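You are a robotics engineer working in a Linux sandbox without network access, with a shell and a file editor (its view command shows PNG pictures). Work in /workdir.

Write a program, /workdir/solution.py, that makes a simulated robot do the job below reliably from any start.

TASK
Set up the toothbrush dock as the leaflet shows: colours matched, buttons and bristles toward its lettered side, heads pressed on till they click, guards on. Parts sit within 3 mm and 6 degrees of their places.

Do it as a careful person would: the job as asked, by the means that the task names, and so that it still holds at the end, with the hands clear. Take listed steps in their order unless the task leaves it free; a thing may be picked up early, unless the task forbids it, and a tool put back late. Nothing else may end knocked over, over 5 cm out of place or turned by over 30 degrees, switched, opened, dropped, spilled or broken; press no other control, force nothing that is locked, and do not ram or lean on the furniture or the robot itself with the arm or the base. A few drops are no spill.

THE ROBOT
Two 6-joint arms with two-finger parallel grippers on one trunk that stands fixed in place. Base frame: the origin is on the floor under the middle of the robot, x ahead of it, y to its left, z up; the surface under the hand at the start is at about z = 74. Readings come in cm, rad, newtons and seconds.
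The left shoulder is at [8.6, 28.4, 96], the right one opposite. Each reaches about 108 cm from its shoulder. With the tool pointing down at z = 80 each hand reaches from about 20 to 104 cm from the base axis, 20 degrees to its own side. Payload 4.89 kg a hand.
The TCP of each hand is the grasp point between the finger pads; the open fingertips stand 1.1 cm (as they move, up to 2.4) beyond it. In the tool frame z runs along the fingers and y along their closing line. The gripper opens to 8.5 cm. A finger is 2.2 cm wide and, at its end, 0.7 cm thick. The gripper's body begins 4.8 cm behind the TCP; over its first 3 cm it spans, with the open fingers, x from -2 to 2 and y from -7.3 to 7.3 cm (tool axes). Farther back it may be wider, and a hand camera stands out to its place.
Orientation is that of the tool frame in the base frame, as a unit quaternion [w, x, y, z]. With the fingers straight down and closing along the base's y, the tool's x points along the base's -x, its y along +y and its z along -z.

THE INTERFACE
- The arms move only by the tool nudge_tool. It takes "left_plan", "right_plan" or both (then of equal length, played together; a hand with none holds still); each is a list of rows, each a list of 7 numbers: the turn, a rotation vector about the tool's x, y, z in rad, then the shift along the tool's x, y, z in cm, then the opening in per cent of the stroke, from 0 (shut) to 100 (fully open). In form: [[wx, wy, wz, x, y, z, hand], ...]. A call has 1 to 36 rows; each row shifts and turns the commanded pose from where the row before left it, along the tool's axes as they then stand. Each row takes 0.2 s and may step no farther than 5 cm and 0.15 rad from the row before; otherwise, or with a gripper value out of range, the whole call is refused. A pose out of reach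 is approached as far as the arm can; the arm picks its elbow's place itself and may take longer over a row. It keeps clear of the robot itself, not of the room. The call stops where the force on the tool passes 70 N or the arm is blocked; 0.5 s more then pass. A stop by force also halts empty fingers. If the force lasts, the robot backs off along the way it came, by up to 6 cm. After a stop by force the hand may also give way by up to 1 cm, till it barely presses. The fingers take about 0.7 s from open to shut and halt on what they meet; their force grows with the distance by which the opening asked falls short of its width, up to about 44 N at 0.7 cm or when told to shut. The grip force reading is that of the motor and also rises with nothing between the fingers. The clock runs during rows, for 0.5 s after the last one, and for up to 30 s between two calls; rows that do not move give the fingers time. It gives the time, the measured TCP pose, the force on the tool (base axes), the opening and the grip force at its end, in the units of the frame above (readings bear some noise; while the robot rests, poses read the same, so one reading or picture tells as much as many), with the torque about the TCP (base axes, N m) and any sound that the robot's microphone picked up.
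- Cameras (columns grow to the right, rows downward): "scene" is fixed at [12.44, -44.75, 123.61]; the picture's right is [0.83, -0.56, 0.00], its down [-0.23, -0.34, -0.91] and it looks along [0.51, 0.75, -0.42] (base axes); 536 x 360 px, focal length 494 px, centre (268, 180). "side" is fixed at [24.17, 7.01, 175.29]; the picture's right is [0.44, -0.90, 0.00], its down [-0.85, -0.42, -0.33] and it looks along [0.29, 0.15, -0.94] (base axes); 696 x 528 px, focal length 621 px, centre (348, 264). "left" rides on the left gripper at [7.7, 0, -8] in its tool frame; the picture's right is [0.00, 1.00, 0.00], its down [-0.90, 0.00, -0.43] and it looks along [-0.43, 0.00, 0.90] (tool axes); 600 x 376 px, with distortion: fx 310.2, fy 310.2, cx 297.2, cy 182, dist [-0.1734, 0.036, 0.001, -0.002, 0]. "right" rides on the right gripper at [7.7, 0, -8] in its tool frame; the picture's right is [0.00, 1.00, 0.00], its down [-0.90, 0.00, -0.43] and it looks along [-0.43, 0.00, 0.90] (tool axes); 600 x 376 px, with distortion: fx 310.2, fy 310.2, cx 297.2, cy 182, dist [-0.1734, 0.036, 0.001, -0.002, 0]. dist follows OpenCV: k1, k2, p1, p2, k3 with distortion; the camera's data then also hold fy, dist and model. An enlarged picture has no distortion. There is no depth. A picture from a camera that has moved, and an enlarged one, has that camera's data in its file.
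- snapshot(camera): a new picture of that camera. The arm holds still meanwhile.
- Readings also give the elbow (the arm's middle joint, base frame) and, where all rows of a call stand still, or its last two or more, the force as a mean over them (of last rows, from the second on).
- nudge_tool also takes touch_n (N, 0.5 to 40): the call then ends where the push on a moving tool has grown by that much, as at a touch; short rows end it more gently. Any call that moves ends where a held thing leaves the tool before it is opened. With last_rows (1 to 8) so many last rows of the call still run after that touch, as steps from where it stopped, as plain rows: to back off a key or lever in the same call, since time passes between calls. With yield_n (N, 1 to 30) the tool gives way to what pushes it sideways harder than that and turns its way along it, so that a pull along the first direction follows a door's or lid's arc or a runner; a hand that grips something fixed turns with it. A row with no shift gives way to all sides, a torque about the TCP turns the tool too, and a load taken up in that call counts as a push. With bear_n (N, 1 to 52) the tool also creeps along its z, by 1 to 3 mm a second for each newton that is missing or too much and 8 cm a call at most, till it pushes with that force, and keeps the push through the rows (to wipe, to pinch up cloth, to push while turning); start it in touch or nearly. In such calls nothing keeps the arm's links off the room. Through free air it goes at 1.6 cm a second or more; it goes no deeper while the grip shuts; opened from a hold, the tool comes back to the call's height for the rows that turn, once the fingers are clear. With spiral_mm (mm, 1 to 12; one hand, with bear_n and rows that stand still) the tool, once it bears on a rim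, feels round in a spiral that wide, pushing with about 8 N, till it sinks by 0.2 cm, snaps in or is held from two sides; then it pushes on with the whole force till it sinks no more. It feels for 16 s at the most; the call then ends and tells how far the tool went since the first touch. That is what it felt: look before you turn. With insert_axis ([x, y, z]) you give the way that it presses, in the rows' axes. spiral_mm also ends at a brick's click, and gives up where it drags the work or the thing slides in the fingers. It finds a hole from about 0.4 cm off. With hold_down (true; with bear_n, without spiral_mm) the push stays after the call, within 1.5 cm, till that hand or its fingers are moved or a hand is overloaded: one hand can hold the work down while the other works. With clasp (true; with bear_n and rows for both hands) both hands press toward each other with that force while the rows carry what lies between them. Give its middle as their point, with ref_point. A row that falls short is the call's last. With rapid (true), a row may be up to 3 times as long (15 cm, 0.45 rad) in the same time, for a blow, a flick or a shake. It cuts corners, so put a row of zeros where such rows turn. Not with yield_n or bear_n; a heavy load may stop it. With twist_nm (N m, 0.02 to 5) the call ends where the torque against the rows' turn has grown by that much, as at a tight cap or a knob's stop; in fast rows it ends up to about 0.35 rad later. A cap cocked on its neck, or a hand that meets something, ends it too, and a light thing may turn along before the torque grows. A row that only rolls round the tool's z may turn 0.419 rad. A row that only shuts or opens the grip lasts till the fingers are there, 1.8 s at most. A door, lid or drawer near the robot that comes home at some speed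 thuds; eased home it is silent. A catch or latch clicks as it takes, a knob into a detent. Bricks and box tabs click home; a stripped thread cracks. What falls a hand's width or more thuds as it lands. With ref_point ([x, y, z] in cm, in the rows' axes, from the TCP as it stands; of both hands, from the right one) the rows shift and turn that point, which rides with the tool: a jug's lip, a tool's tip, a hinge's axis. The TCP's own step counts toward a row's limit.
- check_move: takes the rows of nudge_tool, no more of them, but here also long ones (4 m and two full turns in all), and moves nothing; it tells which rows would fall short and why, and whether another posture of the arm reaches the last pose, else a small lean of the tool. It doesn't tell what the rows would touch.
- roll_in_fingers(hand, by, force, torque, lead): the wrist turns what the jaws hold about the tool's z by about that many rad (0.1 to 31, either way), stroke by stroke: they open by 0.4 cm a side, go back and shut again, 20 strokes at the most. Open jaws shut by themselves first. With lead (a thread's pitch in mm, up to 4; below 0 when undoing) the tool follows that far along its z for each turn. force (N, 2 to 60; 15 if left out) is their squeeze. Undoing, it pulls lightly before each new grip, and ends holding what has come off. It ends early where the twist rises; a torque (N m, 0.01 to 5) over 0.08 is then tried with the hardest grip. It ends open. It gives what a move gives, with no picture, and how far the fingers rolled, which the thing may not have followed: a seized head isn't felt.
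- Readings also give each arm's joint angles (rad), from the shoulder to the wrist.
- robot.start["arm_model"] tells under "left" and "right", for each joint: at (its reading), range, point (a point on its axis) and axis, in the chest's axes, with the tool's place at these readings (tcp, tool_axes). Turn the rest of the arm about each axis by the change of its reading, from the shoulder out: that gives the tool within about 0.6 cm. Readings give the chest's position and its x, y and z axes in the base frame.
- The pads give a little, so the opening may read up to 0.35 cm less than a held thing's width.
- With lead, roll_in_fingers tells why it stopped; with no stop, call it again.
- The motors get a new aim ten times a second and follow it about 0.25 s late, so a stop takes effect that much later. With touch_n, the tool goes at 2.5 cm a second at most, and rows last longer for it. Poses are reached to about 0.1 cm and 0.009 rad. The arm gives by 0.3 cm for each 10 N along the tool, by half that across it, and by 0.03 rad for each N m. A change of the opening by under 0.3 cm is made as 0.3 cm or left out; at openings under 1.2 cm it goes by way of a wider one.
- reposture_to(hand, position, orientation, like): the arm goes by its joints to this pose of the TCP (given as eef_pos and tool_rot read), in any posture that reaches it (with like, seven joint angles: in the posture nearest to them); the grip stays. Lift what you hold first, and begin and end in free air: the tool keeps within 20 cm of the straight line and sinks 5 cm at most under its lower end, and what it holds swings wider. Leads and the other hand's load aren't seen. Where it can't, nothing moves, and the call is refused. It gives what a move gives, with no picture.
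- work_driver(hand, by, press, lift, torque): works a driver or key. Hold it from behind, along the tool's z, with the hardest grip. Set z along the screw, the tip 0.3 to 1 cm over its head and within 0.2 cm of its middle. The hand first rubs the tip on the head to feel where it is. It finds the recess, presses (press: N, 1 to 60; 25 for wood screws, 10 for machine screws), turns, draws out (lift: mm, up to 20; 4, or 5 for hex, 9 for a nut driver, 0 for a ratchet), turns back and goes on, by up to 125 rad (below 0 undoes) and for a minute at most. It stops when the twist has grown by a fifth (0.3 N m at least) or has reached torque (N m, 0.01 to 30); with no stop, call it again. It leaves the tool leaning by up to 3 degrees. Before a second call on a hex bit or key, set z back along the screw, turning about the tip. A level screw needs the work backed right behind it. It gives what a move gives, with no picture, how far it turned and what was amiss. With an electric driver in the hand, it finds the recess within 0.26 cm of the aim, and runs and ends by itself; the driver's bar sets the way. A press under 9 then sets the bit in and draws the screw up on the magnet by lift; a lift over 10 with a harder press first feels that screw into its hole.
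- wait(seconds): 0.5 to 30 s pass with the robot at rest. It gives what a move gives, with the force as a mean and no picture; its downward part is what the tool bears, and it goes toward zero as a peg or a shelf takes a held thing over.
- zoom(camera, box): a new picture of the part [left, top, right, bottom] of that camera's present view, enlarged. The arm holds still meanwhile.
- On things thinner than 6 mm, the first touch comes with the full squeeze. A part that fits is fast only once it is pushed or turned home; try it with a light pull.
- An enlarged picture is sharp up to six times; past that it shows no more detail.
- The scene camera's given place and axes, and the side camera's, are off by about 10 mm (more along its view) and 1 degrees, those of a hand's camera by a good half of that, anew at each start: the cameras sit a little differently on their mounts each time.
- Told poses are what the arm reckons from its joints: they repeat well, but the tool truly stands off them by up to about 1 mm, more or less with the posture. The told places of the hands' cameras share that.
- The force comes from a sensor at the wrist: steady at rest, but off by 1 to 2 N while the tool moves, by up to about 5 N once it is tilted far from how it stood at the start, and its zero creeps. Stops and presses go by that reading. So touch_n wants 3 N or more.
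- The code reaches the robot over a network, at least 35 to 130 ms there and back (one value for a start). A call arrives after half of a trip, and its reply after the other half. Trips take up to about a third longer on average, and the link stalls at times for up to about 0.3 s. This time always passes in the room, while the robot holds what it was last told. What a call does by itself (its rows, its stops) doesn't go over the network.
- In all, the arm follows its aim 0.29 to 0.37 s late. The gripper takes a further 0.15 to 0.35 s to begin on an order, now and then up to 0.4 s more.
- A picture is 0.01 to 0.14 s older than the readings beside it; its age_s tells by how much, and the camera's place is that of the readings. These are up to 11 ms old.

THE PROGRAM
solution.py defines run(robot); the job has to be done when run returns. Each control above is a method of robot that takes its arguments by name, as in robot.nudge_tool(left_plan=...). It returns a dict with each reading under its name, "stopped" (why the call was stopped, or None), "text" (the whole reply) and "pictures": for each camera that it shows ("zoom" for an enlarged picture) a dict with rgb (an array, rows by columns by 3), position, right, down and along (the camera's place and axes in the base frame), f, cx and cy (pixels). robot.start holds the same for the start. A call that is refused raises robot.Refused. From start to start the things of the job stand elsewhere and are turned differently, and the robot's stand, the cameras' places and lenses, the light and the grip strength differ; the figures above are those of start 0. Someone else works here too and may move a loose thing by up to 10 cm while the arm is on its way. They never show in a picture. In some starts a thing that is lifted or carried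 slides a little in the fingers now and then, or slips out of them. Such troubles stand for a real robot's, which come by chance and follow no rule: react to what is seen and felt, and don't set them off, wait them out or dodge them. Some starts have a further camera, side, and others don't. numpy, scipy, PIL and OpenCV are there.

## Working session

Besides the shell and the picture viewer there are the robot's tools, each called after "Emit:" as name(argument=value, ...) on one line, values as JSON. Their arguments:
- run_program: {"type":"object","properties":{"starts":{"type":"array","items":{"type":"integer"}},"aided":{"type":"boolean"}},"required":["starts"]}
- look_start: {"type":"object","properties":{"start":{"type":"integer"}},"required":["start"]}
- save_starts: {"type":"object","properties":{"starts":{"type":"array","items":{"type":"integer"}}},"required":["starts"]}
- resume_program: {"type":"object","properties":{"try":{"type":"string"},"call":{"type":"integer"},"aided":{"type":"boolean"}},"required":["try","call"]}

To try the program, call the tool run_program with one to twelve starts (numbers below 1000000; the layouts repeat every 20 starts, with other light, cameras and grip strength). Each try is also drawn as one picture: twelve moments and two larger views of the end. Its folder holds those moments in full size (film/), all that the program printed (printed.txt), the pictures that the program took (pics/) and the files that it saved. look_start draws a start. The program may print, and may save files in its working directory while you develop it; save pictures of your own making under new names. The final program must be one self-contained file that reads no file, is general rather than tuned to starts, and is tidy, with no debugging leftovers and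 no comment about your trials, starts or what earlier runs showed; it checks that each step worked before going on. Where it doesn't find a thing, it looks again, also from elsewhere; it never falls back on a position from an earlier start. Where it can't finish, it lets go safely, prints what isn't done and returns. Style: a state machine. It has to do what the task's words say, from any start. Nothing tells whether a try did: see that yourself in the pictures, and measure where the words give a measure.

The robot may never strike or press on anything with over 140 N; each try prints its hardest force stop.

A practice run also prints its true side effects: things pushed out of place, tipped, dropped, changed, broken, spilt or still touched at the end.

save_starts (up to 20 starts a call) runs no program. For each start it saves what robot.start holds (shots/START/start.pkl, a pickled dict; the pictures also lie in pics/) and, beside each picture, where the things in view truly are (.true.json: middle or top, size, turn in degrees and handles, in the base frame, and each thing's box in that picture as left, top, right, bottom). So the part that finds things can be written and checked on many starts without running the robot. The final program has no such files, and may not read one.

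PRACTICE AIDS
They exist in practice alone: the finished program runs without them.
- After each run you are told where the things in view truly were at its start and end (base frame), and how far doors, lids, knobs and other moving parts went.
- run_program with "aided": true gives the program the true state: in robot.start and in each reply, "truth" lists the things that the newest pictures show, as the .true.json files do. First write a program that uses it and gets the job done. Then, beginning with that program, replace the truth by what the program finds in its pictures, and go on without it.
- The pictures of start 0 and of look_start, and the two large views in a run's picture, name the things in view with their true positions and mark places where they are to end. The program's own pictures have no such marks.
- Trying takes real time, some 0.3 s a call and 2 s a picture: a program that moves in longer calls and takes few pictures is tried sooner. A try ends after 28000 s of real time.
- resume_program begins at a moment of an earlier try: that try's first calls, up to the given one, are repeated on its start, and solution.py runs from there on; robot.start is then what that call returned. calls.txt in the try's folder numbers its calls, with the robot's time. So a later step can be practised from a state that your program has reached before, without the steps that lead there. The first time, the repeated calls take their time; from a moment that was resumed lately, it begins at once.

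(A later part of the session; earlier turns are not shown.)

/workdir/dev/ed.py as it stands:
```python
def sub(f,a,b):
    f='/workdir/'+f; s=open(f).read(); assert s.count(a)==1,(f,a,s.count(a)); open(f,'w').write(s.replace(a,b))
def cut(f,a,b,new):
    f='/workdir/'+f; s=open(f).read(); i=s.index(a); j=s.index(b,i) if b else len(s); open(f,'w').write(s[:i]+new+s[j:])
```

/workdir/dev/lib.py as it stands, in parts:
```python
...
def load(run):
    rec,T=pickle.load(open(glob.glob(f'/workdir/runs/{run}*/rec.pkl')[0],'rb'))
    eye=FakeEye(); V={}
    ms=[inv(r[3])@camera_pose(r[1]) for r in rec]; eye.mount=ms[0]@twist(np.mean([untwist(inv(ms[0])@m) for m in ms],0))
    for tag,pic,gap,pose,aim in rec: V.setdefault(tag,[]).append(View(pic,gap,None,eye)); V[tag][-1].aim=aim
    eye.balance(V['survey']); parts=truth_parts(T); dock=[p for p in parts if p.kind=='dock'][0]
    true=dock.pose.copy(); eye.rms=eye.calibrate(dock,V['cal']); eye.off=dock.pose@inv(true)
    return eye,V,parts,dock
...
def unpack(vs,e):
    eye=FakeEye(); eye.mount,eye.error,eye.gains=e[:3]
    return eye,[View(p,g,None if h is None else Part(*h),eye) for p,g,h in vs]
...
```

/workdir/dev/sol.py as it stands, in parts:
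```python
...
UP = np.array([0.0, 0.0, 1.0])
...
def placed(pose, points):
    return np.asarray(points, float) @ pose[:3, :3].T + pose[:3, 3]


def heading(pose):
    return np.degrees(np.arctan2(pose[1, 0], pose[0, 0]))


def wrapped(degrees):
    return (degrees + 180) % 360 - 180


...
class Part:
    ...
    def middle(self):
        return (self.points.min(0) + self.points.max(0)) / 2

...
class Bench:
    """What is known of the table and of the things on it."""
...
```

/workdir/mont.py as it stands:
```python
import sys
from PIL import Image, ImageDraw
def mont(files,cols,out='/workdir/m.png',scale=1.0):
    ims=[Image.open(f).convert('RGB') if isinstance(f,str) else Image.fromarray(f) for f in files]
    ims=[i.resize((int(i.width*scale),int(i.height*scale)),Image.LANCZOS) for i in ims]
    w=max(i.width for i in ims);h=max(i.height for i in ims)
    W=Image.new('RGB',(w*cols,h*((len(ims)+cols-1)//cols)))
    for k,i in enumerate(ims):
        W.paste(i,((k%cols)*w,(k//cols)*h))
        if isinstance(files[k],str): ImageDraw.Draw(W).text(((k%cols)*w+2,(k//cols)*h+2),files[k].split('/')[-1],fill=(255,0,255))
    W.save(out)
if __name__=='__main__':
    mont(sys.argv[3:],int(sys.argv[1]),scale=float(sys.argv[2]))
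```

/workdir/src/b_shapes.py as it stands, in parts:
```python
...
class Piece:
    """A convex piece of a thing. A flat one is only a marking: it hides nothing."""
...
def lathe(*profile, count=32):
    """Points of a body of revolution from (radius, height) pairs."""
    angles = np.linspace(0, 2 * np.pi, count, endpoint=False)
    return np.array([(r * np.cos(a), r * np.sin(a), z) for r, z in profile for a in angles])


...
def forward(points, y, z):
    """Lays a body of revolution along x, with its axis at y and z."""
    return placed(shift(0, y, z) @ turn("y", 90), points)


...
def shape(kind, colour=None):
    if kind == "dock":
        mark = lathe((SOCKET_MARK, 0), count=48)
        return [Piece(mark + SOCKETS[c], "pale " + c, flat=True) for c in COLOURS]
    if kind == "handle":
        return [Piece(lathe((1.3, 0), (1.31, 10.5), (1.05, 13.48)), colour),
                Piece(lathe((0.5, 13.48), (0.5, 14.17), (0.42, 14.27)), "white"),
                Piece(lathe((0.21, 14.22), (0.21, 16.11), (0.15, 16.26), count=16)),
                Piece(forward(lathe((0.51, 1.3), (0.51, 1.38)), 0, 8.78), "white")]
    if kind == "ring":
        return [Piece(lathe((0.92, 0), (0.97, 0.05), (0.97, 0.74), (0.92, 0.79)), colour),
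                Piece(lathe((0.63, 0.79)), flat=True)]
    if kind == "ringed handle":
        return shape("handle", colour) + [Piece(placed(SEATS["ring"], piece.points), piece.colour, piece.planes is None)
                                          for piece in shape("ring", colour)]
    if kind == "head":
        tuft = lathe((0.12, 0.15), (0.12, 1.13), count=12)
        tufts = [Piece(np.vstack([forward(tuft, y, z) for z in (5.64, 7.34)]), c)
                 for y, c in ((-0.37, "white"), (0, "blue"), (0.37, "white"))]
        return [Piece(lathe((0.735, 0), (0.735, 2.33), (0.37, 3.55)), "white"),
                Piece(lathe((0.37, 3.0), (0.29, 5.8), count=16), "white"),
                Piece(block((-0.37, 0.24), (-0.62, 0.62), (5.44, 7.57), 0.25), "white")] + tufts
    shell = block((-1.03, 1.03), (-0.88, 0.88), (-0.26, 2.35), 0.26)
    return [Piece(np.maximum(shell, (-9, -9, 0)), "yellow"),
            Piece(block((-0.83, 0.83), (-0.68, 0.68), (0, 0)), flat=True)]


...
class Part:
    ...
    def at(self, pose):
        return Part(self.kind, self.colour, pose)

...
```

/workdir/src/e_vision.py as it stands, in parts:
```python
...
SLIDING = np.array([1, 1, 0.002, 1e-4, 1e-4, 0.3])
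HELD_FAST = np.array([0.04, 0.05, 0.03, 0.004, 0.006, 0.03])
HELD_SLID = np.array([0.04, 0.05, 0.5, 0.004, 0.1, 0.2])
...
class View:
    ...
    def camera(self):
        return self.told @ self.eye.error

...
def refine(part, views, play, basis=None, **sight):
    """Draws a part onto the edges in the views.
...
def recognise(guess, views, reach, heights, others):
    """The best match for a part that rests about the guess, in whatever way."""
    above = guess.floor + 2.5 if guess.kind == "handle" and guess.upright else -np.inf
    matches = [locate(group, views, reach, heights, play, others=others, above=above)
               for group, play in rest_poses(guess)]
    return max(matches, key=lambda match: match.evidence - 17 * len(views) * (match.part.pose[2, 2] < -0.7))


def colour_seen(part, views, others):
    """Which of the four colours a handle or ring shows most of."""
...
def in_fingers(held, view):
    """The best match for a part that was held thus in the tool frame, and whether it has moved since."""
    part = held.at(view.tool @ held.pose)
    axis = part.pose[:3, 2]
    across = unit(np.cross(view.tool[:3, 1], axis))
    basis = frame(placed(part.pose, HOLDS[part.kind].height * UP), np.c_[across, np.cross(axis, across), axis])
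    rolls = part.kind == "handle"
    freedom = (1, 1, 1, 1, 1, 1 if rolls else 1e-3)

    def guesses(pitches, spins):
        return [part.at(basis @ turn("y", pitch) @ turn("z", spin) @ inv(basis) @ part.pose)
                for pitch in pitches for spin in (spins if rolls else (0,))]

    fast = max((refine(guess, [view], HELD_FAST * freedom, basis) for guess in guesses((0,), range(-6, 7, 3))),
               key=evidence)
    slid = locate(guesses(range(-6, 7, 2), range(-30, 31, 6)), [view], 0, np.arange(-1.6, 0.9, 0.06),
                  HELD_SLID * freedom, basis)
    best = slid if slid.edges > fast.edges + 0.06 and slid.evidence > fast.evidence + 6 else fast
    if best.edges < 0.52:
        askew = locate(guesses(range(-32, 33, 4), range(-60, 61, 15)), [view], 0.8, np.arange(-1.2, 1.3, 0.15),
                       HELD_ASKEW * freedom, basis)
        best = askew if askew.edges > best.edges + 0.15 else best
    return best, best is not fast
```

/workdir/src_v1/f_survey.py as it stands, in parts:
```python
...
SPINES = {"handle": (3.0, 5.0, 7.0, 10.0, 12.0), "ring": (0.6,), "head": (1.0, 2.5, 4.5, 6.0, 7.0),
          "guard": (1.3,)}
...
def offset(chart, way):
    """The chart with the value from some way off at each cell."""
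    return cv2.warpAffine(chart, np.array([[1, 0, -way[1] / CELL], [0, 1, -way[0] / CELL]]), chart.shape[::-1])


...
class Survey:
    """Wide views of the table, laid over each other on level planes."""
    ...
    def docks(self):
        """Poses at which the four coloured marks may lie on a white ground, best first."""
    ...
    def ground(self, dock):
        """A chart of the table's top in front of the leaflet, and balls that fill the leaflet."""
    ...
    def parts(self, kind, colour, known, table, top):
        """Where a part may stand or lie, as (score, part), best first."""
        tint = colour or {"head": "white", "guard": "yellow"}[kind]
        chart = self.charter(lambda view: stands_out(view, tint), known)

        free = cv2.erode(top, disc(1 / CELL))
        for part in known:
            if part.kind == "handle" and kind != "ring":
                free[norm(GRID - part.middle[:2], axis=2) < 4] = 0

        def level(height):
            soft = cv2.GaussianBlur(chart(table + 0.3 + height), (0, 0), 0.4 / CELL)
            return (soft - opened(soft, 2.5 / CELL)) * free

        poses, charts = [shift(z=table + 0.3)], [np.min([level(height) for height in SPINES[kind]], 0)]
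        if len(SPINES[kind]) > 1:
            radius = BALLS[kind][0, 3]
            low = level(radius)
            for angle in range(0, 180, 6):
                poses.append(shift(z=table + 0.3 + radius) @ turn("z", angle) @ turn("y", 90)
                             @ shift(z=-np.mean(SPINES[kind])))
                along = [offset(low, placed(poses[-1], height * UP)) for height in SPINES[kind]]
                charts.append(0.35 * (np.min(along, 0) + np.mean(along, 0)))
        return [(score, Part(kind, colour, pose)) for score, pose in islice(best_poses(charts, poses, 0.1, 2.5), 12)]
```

View /workdir/m.png

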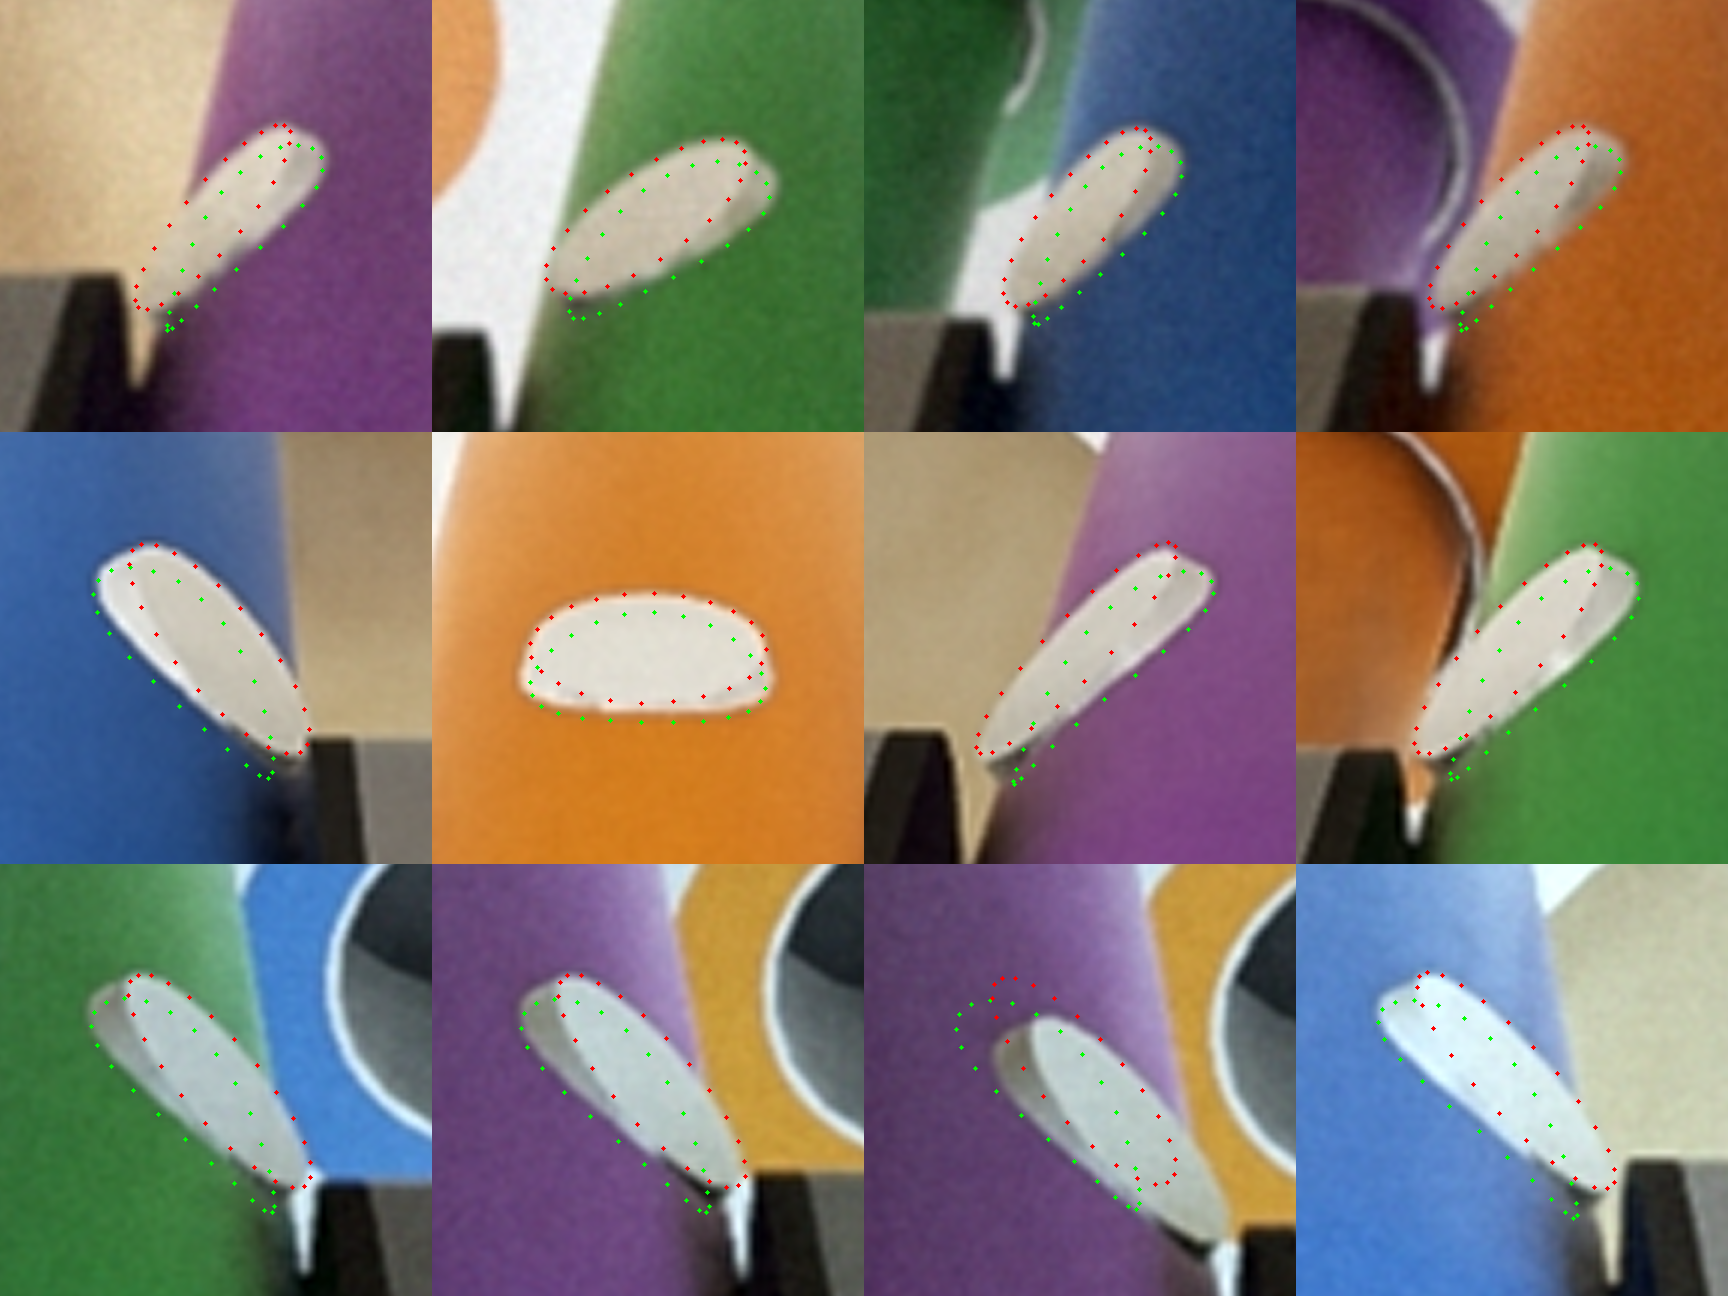

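```bash
cd /workdir; cat > /tmp/e.py <<'EOF'
exec(open('/workdir/dev/ed.py').read())
f='src/b_shapes.py'
sub(f,'''    if kind == "handle":
        return [''','''    if kind == "handle":
        button = forward(lathe((0.5, 1.39)), 0, 8.8)
        collar = np.c_[np.sqrt(1.31 ** 2 - button[:, 1] ** 2), button[:, 1:]]
        return [''')
sub(f,'Piece(forward(lathe((0.51, 1.3), (0.51, 1.38)), 0, 8.78), "white")]','Piece(np.vstack([button, collar]), "white")]')
f='src/e_vision.py'
sub(f,'[0.04, 0.05, 0.03, 0.004, 0.006, 0.03]','[0.04, 0.05, 0.05, 0.004, 0.006, 0.015]')
sub(f,'''    fast = max((refine(guess, [view], HELD_FAST * freedom, basis) for guess in guesses((0,), range(-6, 7, 3))),
               key=evidence)
''','''    fast = refine(part, [view], HELD_FAST * freedom, basis)
''')
EOF
python3 /tmp/e.py; sed -i 's/collar = np.c_/rim = np.c_/; s/\[button, collar\]/[button, rim]/' src/b_shapes.py
cat > dev/t10.py <<'EOF'
exec(open('/workdir/dev/t9.py').read().split('_shape=shape')[0])
H=[]
for d in data:
    if d['tag']=='held':
        m,s=in_fingers(d['guess'].at(d['extra']),d['views'][0]); H.append((round(wrapped(d['yaw']-heading(m.part.pose)),1),s))
    else:
        m=recognise(d['guess'],d['views'],*d['extra'],d['others'])
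        b=[round(wrapped(np.degrees(np.arctan2(*(v.camera[:3,3]-m.part.middle)[1::-1]))-d['yaw'])) for v in d['views']]
        print('chk' if d['extra'][0]<1 else 'stock',m.part,'old %.1f new %.1f e%.2f'%(wrapped(d['yaw']-heading(d['pose'])),wrapped(d['yaw']-heading(m.part.pose)),m.edges),b,colour_seen(m.part,d['views'],d['others']))
print([(float(a),int(b)) for a,b in H])
EOF
python3 dev/t10.py
```

```text
stock blue handle old -0.3 new -1.2 e0.79 [25, -35] blue
stock green handle old -0.6 new -1.0 e0.76 [44, -16] green
stock orange handle old -1.4 new 0.1 e0.75 [24, -36] orange
stock purple handle old 0.0 new 0.5 e0.78 [26, -35] purple
chk purple handle old 7.9 new -86.4 e0.75 [-88, -147] purple
chk purple handle old -1.8 new -0.5 e0.75 [-88, -147, -40] purple
chk green handle old 3.0 new -2.9 e0.71 [-89, -149] green
chk green handle old 0.8 new 0.5 e0.70 [-89, -148, -36] green
chk blue handle old -126.0 new 2.8 e0.75 [-88, -147] blue
chk blue handle old -68.1 new 3.6 e0.75 [-88, -147, 154] blue
chk blue handle old -3.7 new -3.4 e0.74 [-88, -147, 154, 36] blue
chk orange handle old 2.3 new 1.0 e0.72 [-128, -48] orange
chk orange handle old -0.1 new 0.8 e0.72 [-128, -48, -35] orange
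stock blue handle old -1.5 new -1.6 e0.78 [3, -55] blue
stock green handle old -1.1 new -1.1 e0.75 [23, -35] green
stock orange handle old -1.3 new -0.9 e0.76 [2, 63] orange
stock purple handle old -1.5 new -0.8 e0.74 [3, -58] purple
chk blue handle old -1.2 new -0.7 e0.79 [-41, -161] blue
chk orange handle old -0.9 new -0.8 e0.69 [-42, -142] orange
chk purple handle old -0.5 new 0.3 e0.73 [-41, -141] purple
chk green handle old -0.9 new -0.2 e0.75 [-41, -141] green
stock blue handle old 0.4 new 0.1 e0.79 [20, -39] blue
stock green handle old -0.5 new -0.6 e0.79 [40, -19] green
stock orange handle old -0.5 new 0.1 e0.81 [20, -40] orange
stock purple handle old 0.3 new 0.2 e0.77 [21, -38] purple
chk green handle old -2.1 new -0.2 e0.77 [40, 140] green
chk purple handle old -1.0 new -0.7 e0.81 [36, 137] purple
chk blue handle old 0.2 new -0.0 e0.76 [40, 120] blue
chk orange handle old -0.5 new -0.2 e0.79 [41, 141] orange
stock blue handle old -0.5 new -0.9 e0.80 [20, -41] blue
stock green handle old -0.2 new -0.8 e0.73 [20, -39] green
stock orange handle old -1.7 new -0.4 e0.75 [0, 59] orange
stock purple handle old -0.5 new -0.1 e0.78 [19, -41] purple
chk purple handle old -0.5 new -1.2 e0.71 [-40, -120] purple
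chk green handle old -1.1 new -0.5 e0.78 [-40, -120] green
chk blue handle old -1.3 new -0.7 e0.77 [-40, -120] blue
chk orange handle old -1.8 new -0.5 e0.74 [-36, -135] orange
stock blue handle old -0.4 new -0.9 e0.80 [21, -38] blue
stock green handle old -1.3 new -0.3 e0.77 [22, -38] green
stock orange handle old -0.7 new -1.1 e0.78 [20, -38] orange
stock purple handle old -0.8 new -1.1 e0.76 [21, -37] purple
chk green handle old -1.7 new -0.3 e0.73 [42, 103] green
[(0.4, 0), (-0.0, 0), (-0.6, 0), (-0.9, 0), (-0.6, 0), (-0.4, 0), (-1.3, 0), (-0.8, 0), (-0.5, 0), (-0.0, 0), (3.1, 0), (0.4, 0), (-1.1, 0), (-0.6, 0), (-0.5, 0), (-0.4, 0), (-5.7, 0), (-1.1, 0), (-0.8, 0)]
```

```bash
cd /workdir; cat > /tmp/e.py <<'EOF'
exec(open('/workdir/dev/ed.py').read())
f='src/f_survey.py'
sub(f,'''                charts.append(0.35 * (np.min(along, 0) + np.mean(along, 0)))
''','''                beyond = [offset(low, placed(poses[-1], height * UP)) for height in (-1.5, SPINES[kind][-1] + 2.5)]
                charts.append(0.35 * (np.min(along, 0) + np.mean(along, 0)) - 0.7 * np.max(beyond, 0))
''')
EOF
python3 /tmp/e.py
cat >> dev/lib.py <<'EOF'
def survey(run,n):
    vs,e,done=pickle.load(open(glob.glob(f'/workdir/runs/{run}*/survey{n}.pkl')[0],'rb'))
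    eye,views=unpack(vs,e); s=Survey(views); b=Bench(); b.done=done; b.dock=s.docks()[0][1]; return s,b
EOF
cat > dev/t11.py <<'EOF'
exec(open('/workdir/dev/lib.py').read())
for run,n in (('015_start17',2),('015_start17',3),('015_start13',2),('015_start13',4),('015_start5',2),('015_start4',2)):
    s,b=survey(run,n); top,_=s.ground(b.dock); known=[b.dock,*b.fitted]
    print(run,n,len(b.done),' '.join(f"{sc:.2f}{'S' if p.upright else 'L'}({p.middle[0]:.0f},{p.middle[1]:.0f})" for sc,p in s.parts('head',None,known,b.table,top)))
s,b=survey('015_start17',3)
cv2.imwrite('/workdir/m.png',cv2.resize(np.vstack([np.hstack([v.raw for v in s.views[i:i+4]]) for i in (0,4)]),None,fx=.75,fy=.75)[:,:,::-1])
EOF
python3 dev/t11.py; sed -n '186,191p;203,211p;225,241p' runs/015_start17/printed.txt | cut -c1-150
```

```text
015_start17 2 6 0.55S(36,69) 0.44S(71,-3) 0.41S(103,-9) 0.41L(70,39) 0.38L(70,55) 0.32L(69,58) 0.32L(69,49) 0.31L(68,36) 0.31L(70,46) 0.30L(69,43) 0.30S(70,-8) 0.29L(74,-6)
015_start17 3 9 0.55S(70,-14) 0.54S(69,-19) 0.43S(69,-8) 0.42L(70,39) 0.41L(68,37) 0.36S(67,48) 0.35L(70,50) 0.34L(69,43) 0.32L(70,55) 0.31S(67,42) 0.30L(67,39) 0.28L(69,47)
015_start13 2 7 0.41S(70,1) 0.34S(70,7) 0.33S(43,74) 0.30S(89,31) 0.30S(69,-4) 0.28S(69,-10) 0.26L(63,8) 0.25L(81,31) 0.21S(86,32) 0.21S(44,76) 0.21L(72,-1) 0.20S(85,20)
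015_start13 4 10 0.67S(69,-10) 0.44L(71,66) 0.39L(70,48) 0.39L(68,46) 0.34S(69,58) 0.33L(69,53) 0.31L(71,55) 0.30L(71,61) 0.30L(69,63) 0.30S(67,56) 0.29S(67,61) 0.27L(70,68)
015_start5 2 6 0.58S(73,-12) 0.53S(74,-23) 0.51S(74,-28) 0.45S(73,-17) 0.42L(74,44) 0.40L(71,30) 0.39L(72,28) 0.37L(72,46) 0.37L(70,26) 0.33S(99,26) 0.32S(70,41) 0.32L(77,-26)
015_start4 2 1 0.57S(78,48) 0.46L(81,61) 0.39S(77,40) 0.39L(63,47) 0.38L(79,63) 0.36L(79,54) 0.35L(78,41) 0.33L(78,55) 0.32S(63,45) 0.32S(77,52) 0.32L(80,58) 0.31S(95,20)
       in tool [-0.4   0.04 -2.69] y89.9 t0.3
   #57 measure_seat orange handle [60.33 21.2  75.1 ] y-66.1 t0.0 d[ 0.1 -0.1  0. ] e0.77 c0.41 ev45 | T[0.07 0.17 0.07] y-72 t0
   seated tool [59.92 21.29 91.28]
[284 t625 cpu67] release
[287 t630 cpu67] check
   #58 recognise orange ring [60.29 21.27 88.59] y-0.0 t0.2 d[ 0.05 -0.04 -0.01] e0.75 c0.59 ev86 | T[0.11 0.03 0.12] y-50 t0
   #69 recognise head [71.73 58.24 74.27] y-82.7 t87.9 d[-0.76  1.35 -0.28] e0.28 c0.34 ev-28 BAD | T[  1.81 -62.03   3.78] y-186 t0
[337 t757 cpu84] choose
   head cost 0.6 gap 3.1 tool [70.06 -2.71 82.31] y174.6 t0.0 rel [ 0.  -0.   7.8]
[337 t757 cpu84] approach
   #70 approach head [70.12 -2.76 74.51] y174.9 t0.0 d[ 0.05 -0.05 -0.  ] e0.80 c1.00 ev127 | T[0.1  0.06 0.1 ] y-186 t0
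[342 t768 cpu84] pick
   gap 1.2 held [-0.05 -0.   -7.8 ] y0.0 t0.3
[348 t778 cpu84] carry
   to purple [65.72 23.74 89.4 ] y-66.1 t0.0 cost 0.5
   seated tool [65.62 23.71 97.22]
   stop stopped in row 20 (left hand): the force on the tool changed by as much as  [65.77, 23.63, 98.02] [0.0, -0.2, -0.1]
[358 t796 cpu86] press
   heard snap [65.83, 23.67, 97.47] [-1.3, 0.2, 12.7]
[367 t807 cpu86] release
[370 t811 cpu86] check
   #79 recognise head [65.72 23.67 89.36] y-65.4 t0.0 d[ 0.   -0.07 -0.03] e0.42 c0.94 ev154 | T[0.09 0.08 0.15] y-66 t1
[374 t821 cpu87] take_stock
take_stock: no head is found
[374 t821 cpu87] recover
[374 t821 cpu87] survey
[391 t848 cpu87] find_dock
[391 t848 cpu91] measure_dock
   #80 measure_dock dock [57.5  20.07 77.5 ] y-66.3 t0.0 d[-0.   -0.18 -0.  ] e0.93 c1.00 ev528 | T[0.1  0.03 0.1 ] y-67 t0
[395 t860 cpu91] check
[395 t860 cpu91] take_stock
   #81 recognise head [ 69.06 -13.5   74.52] y174.0 t0.0 d[-1.11  0.    0.22] e0.62 c0.94 ev276 | T[0.16 0.1  0.1 ] y-186 t0
```

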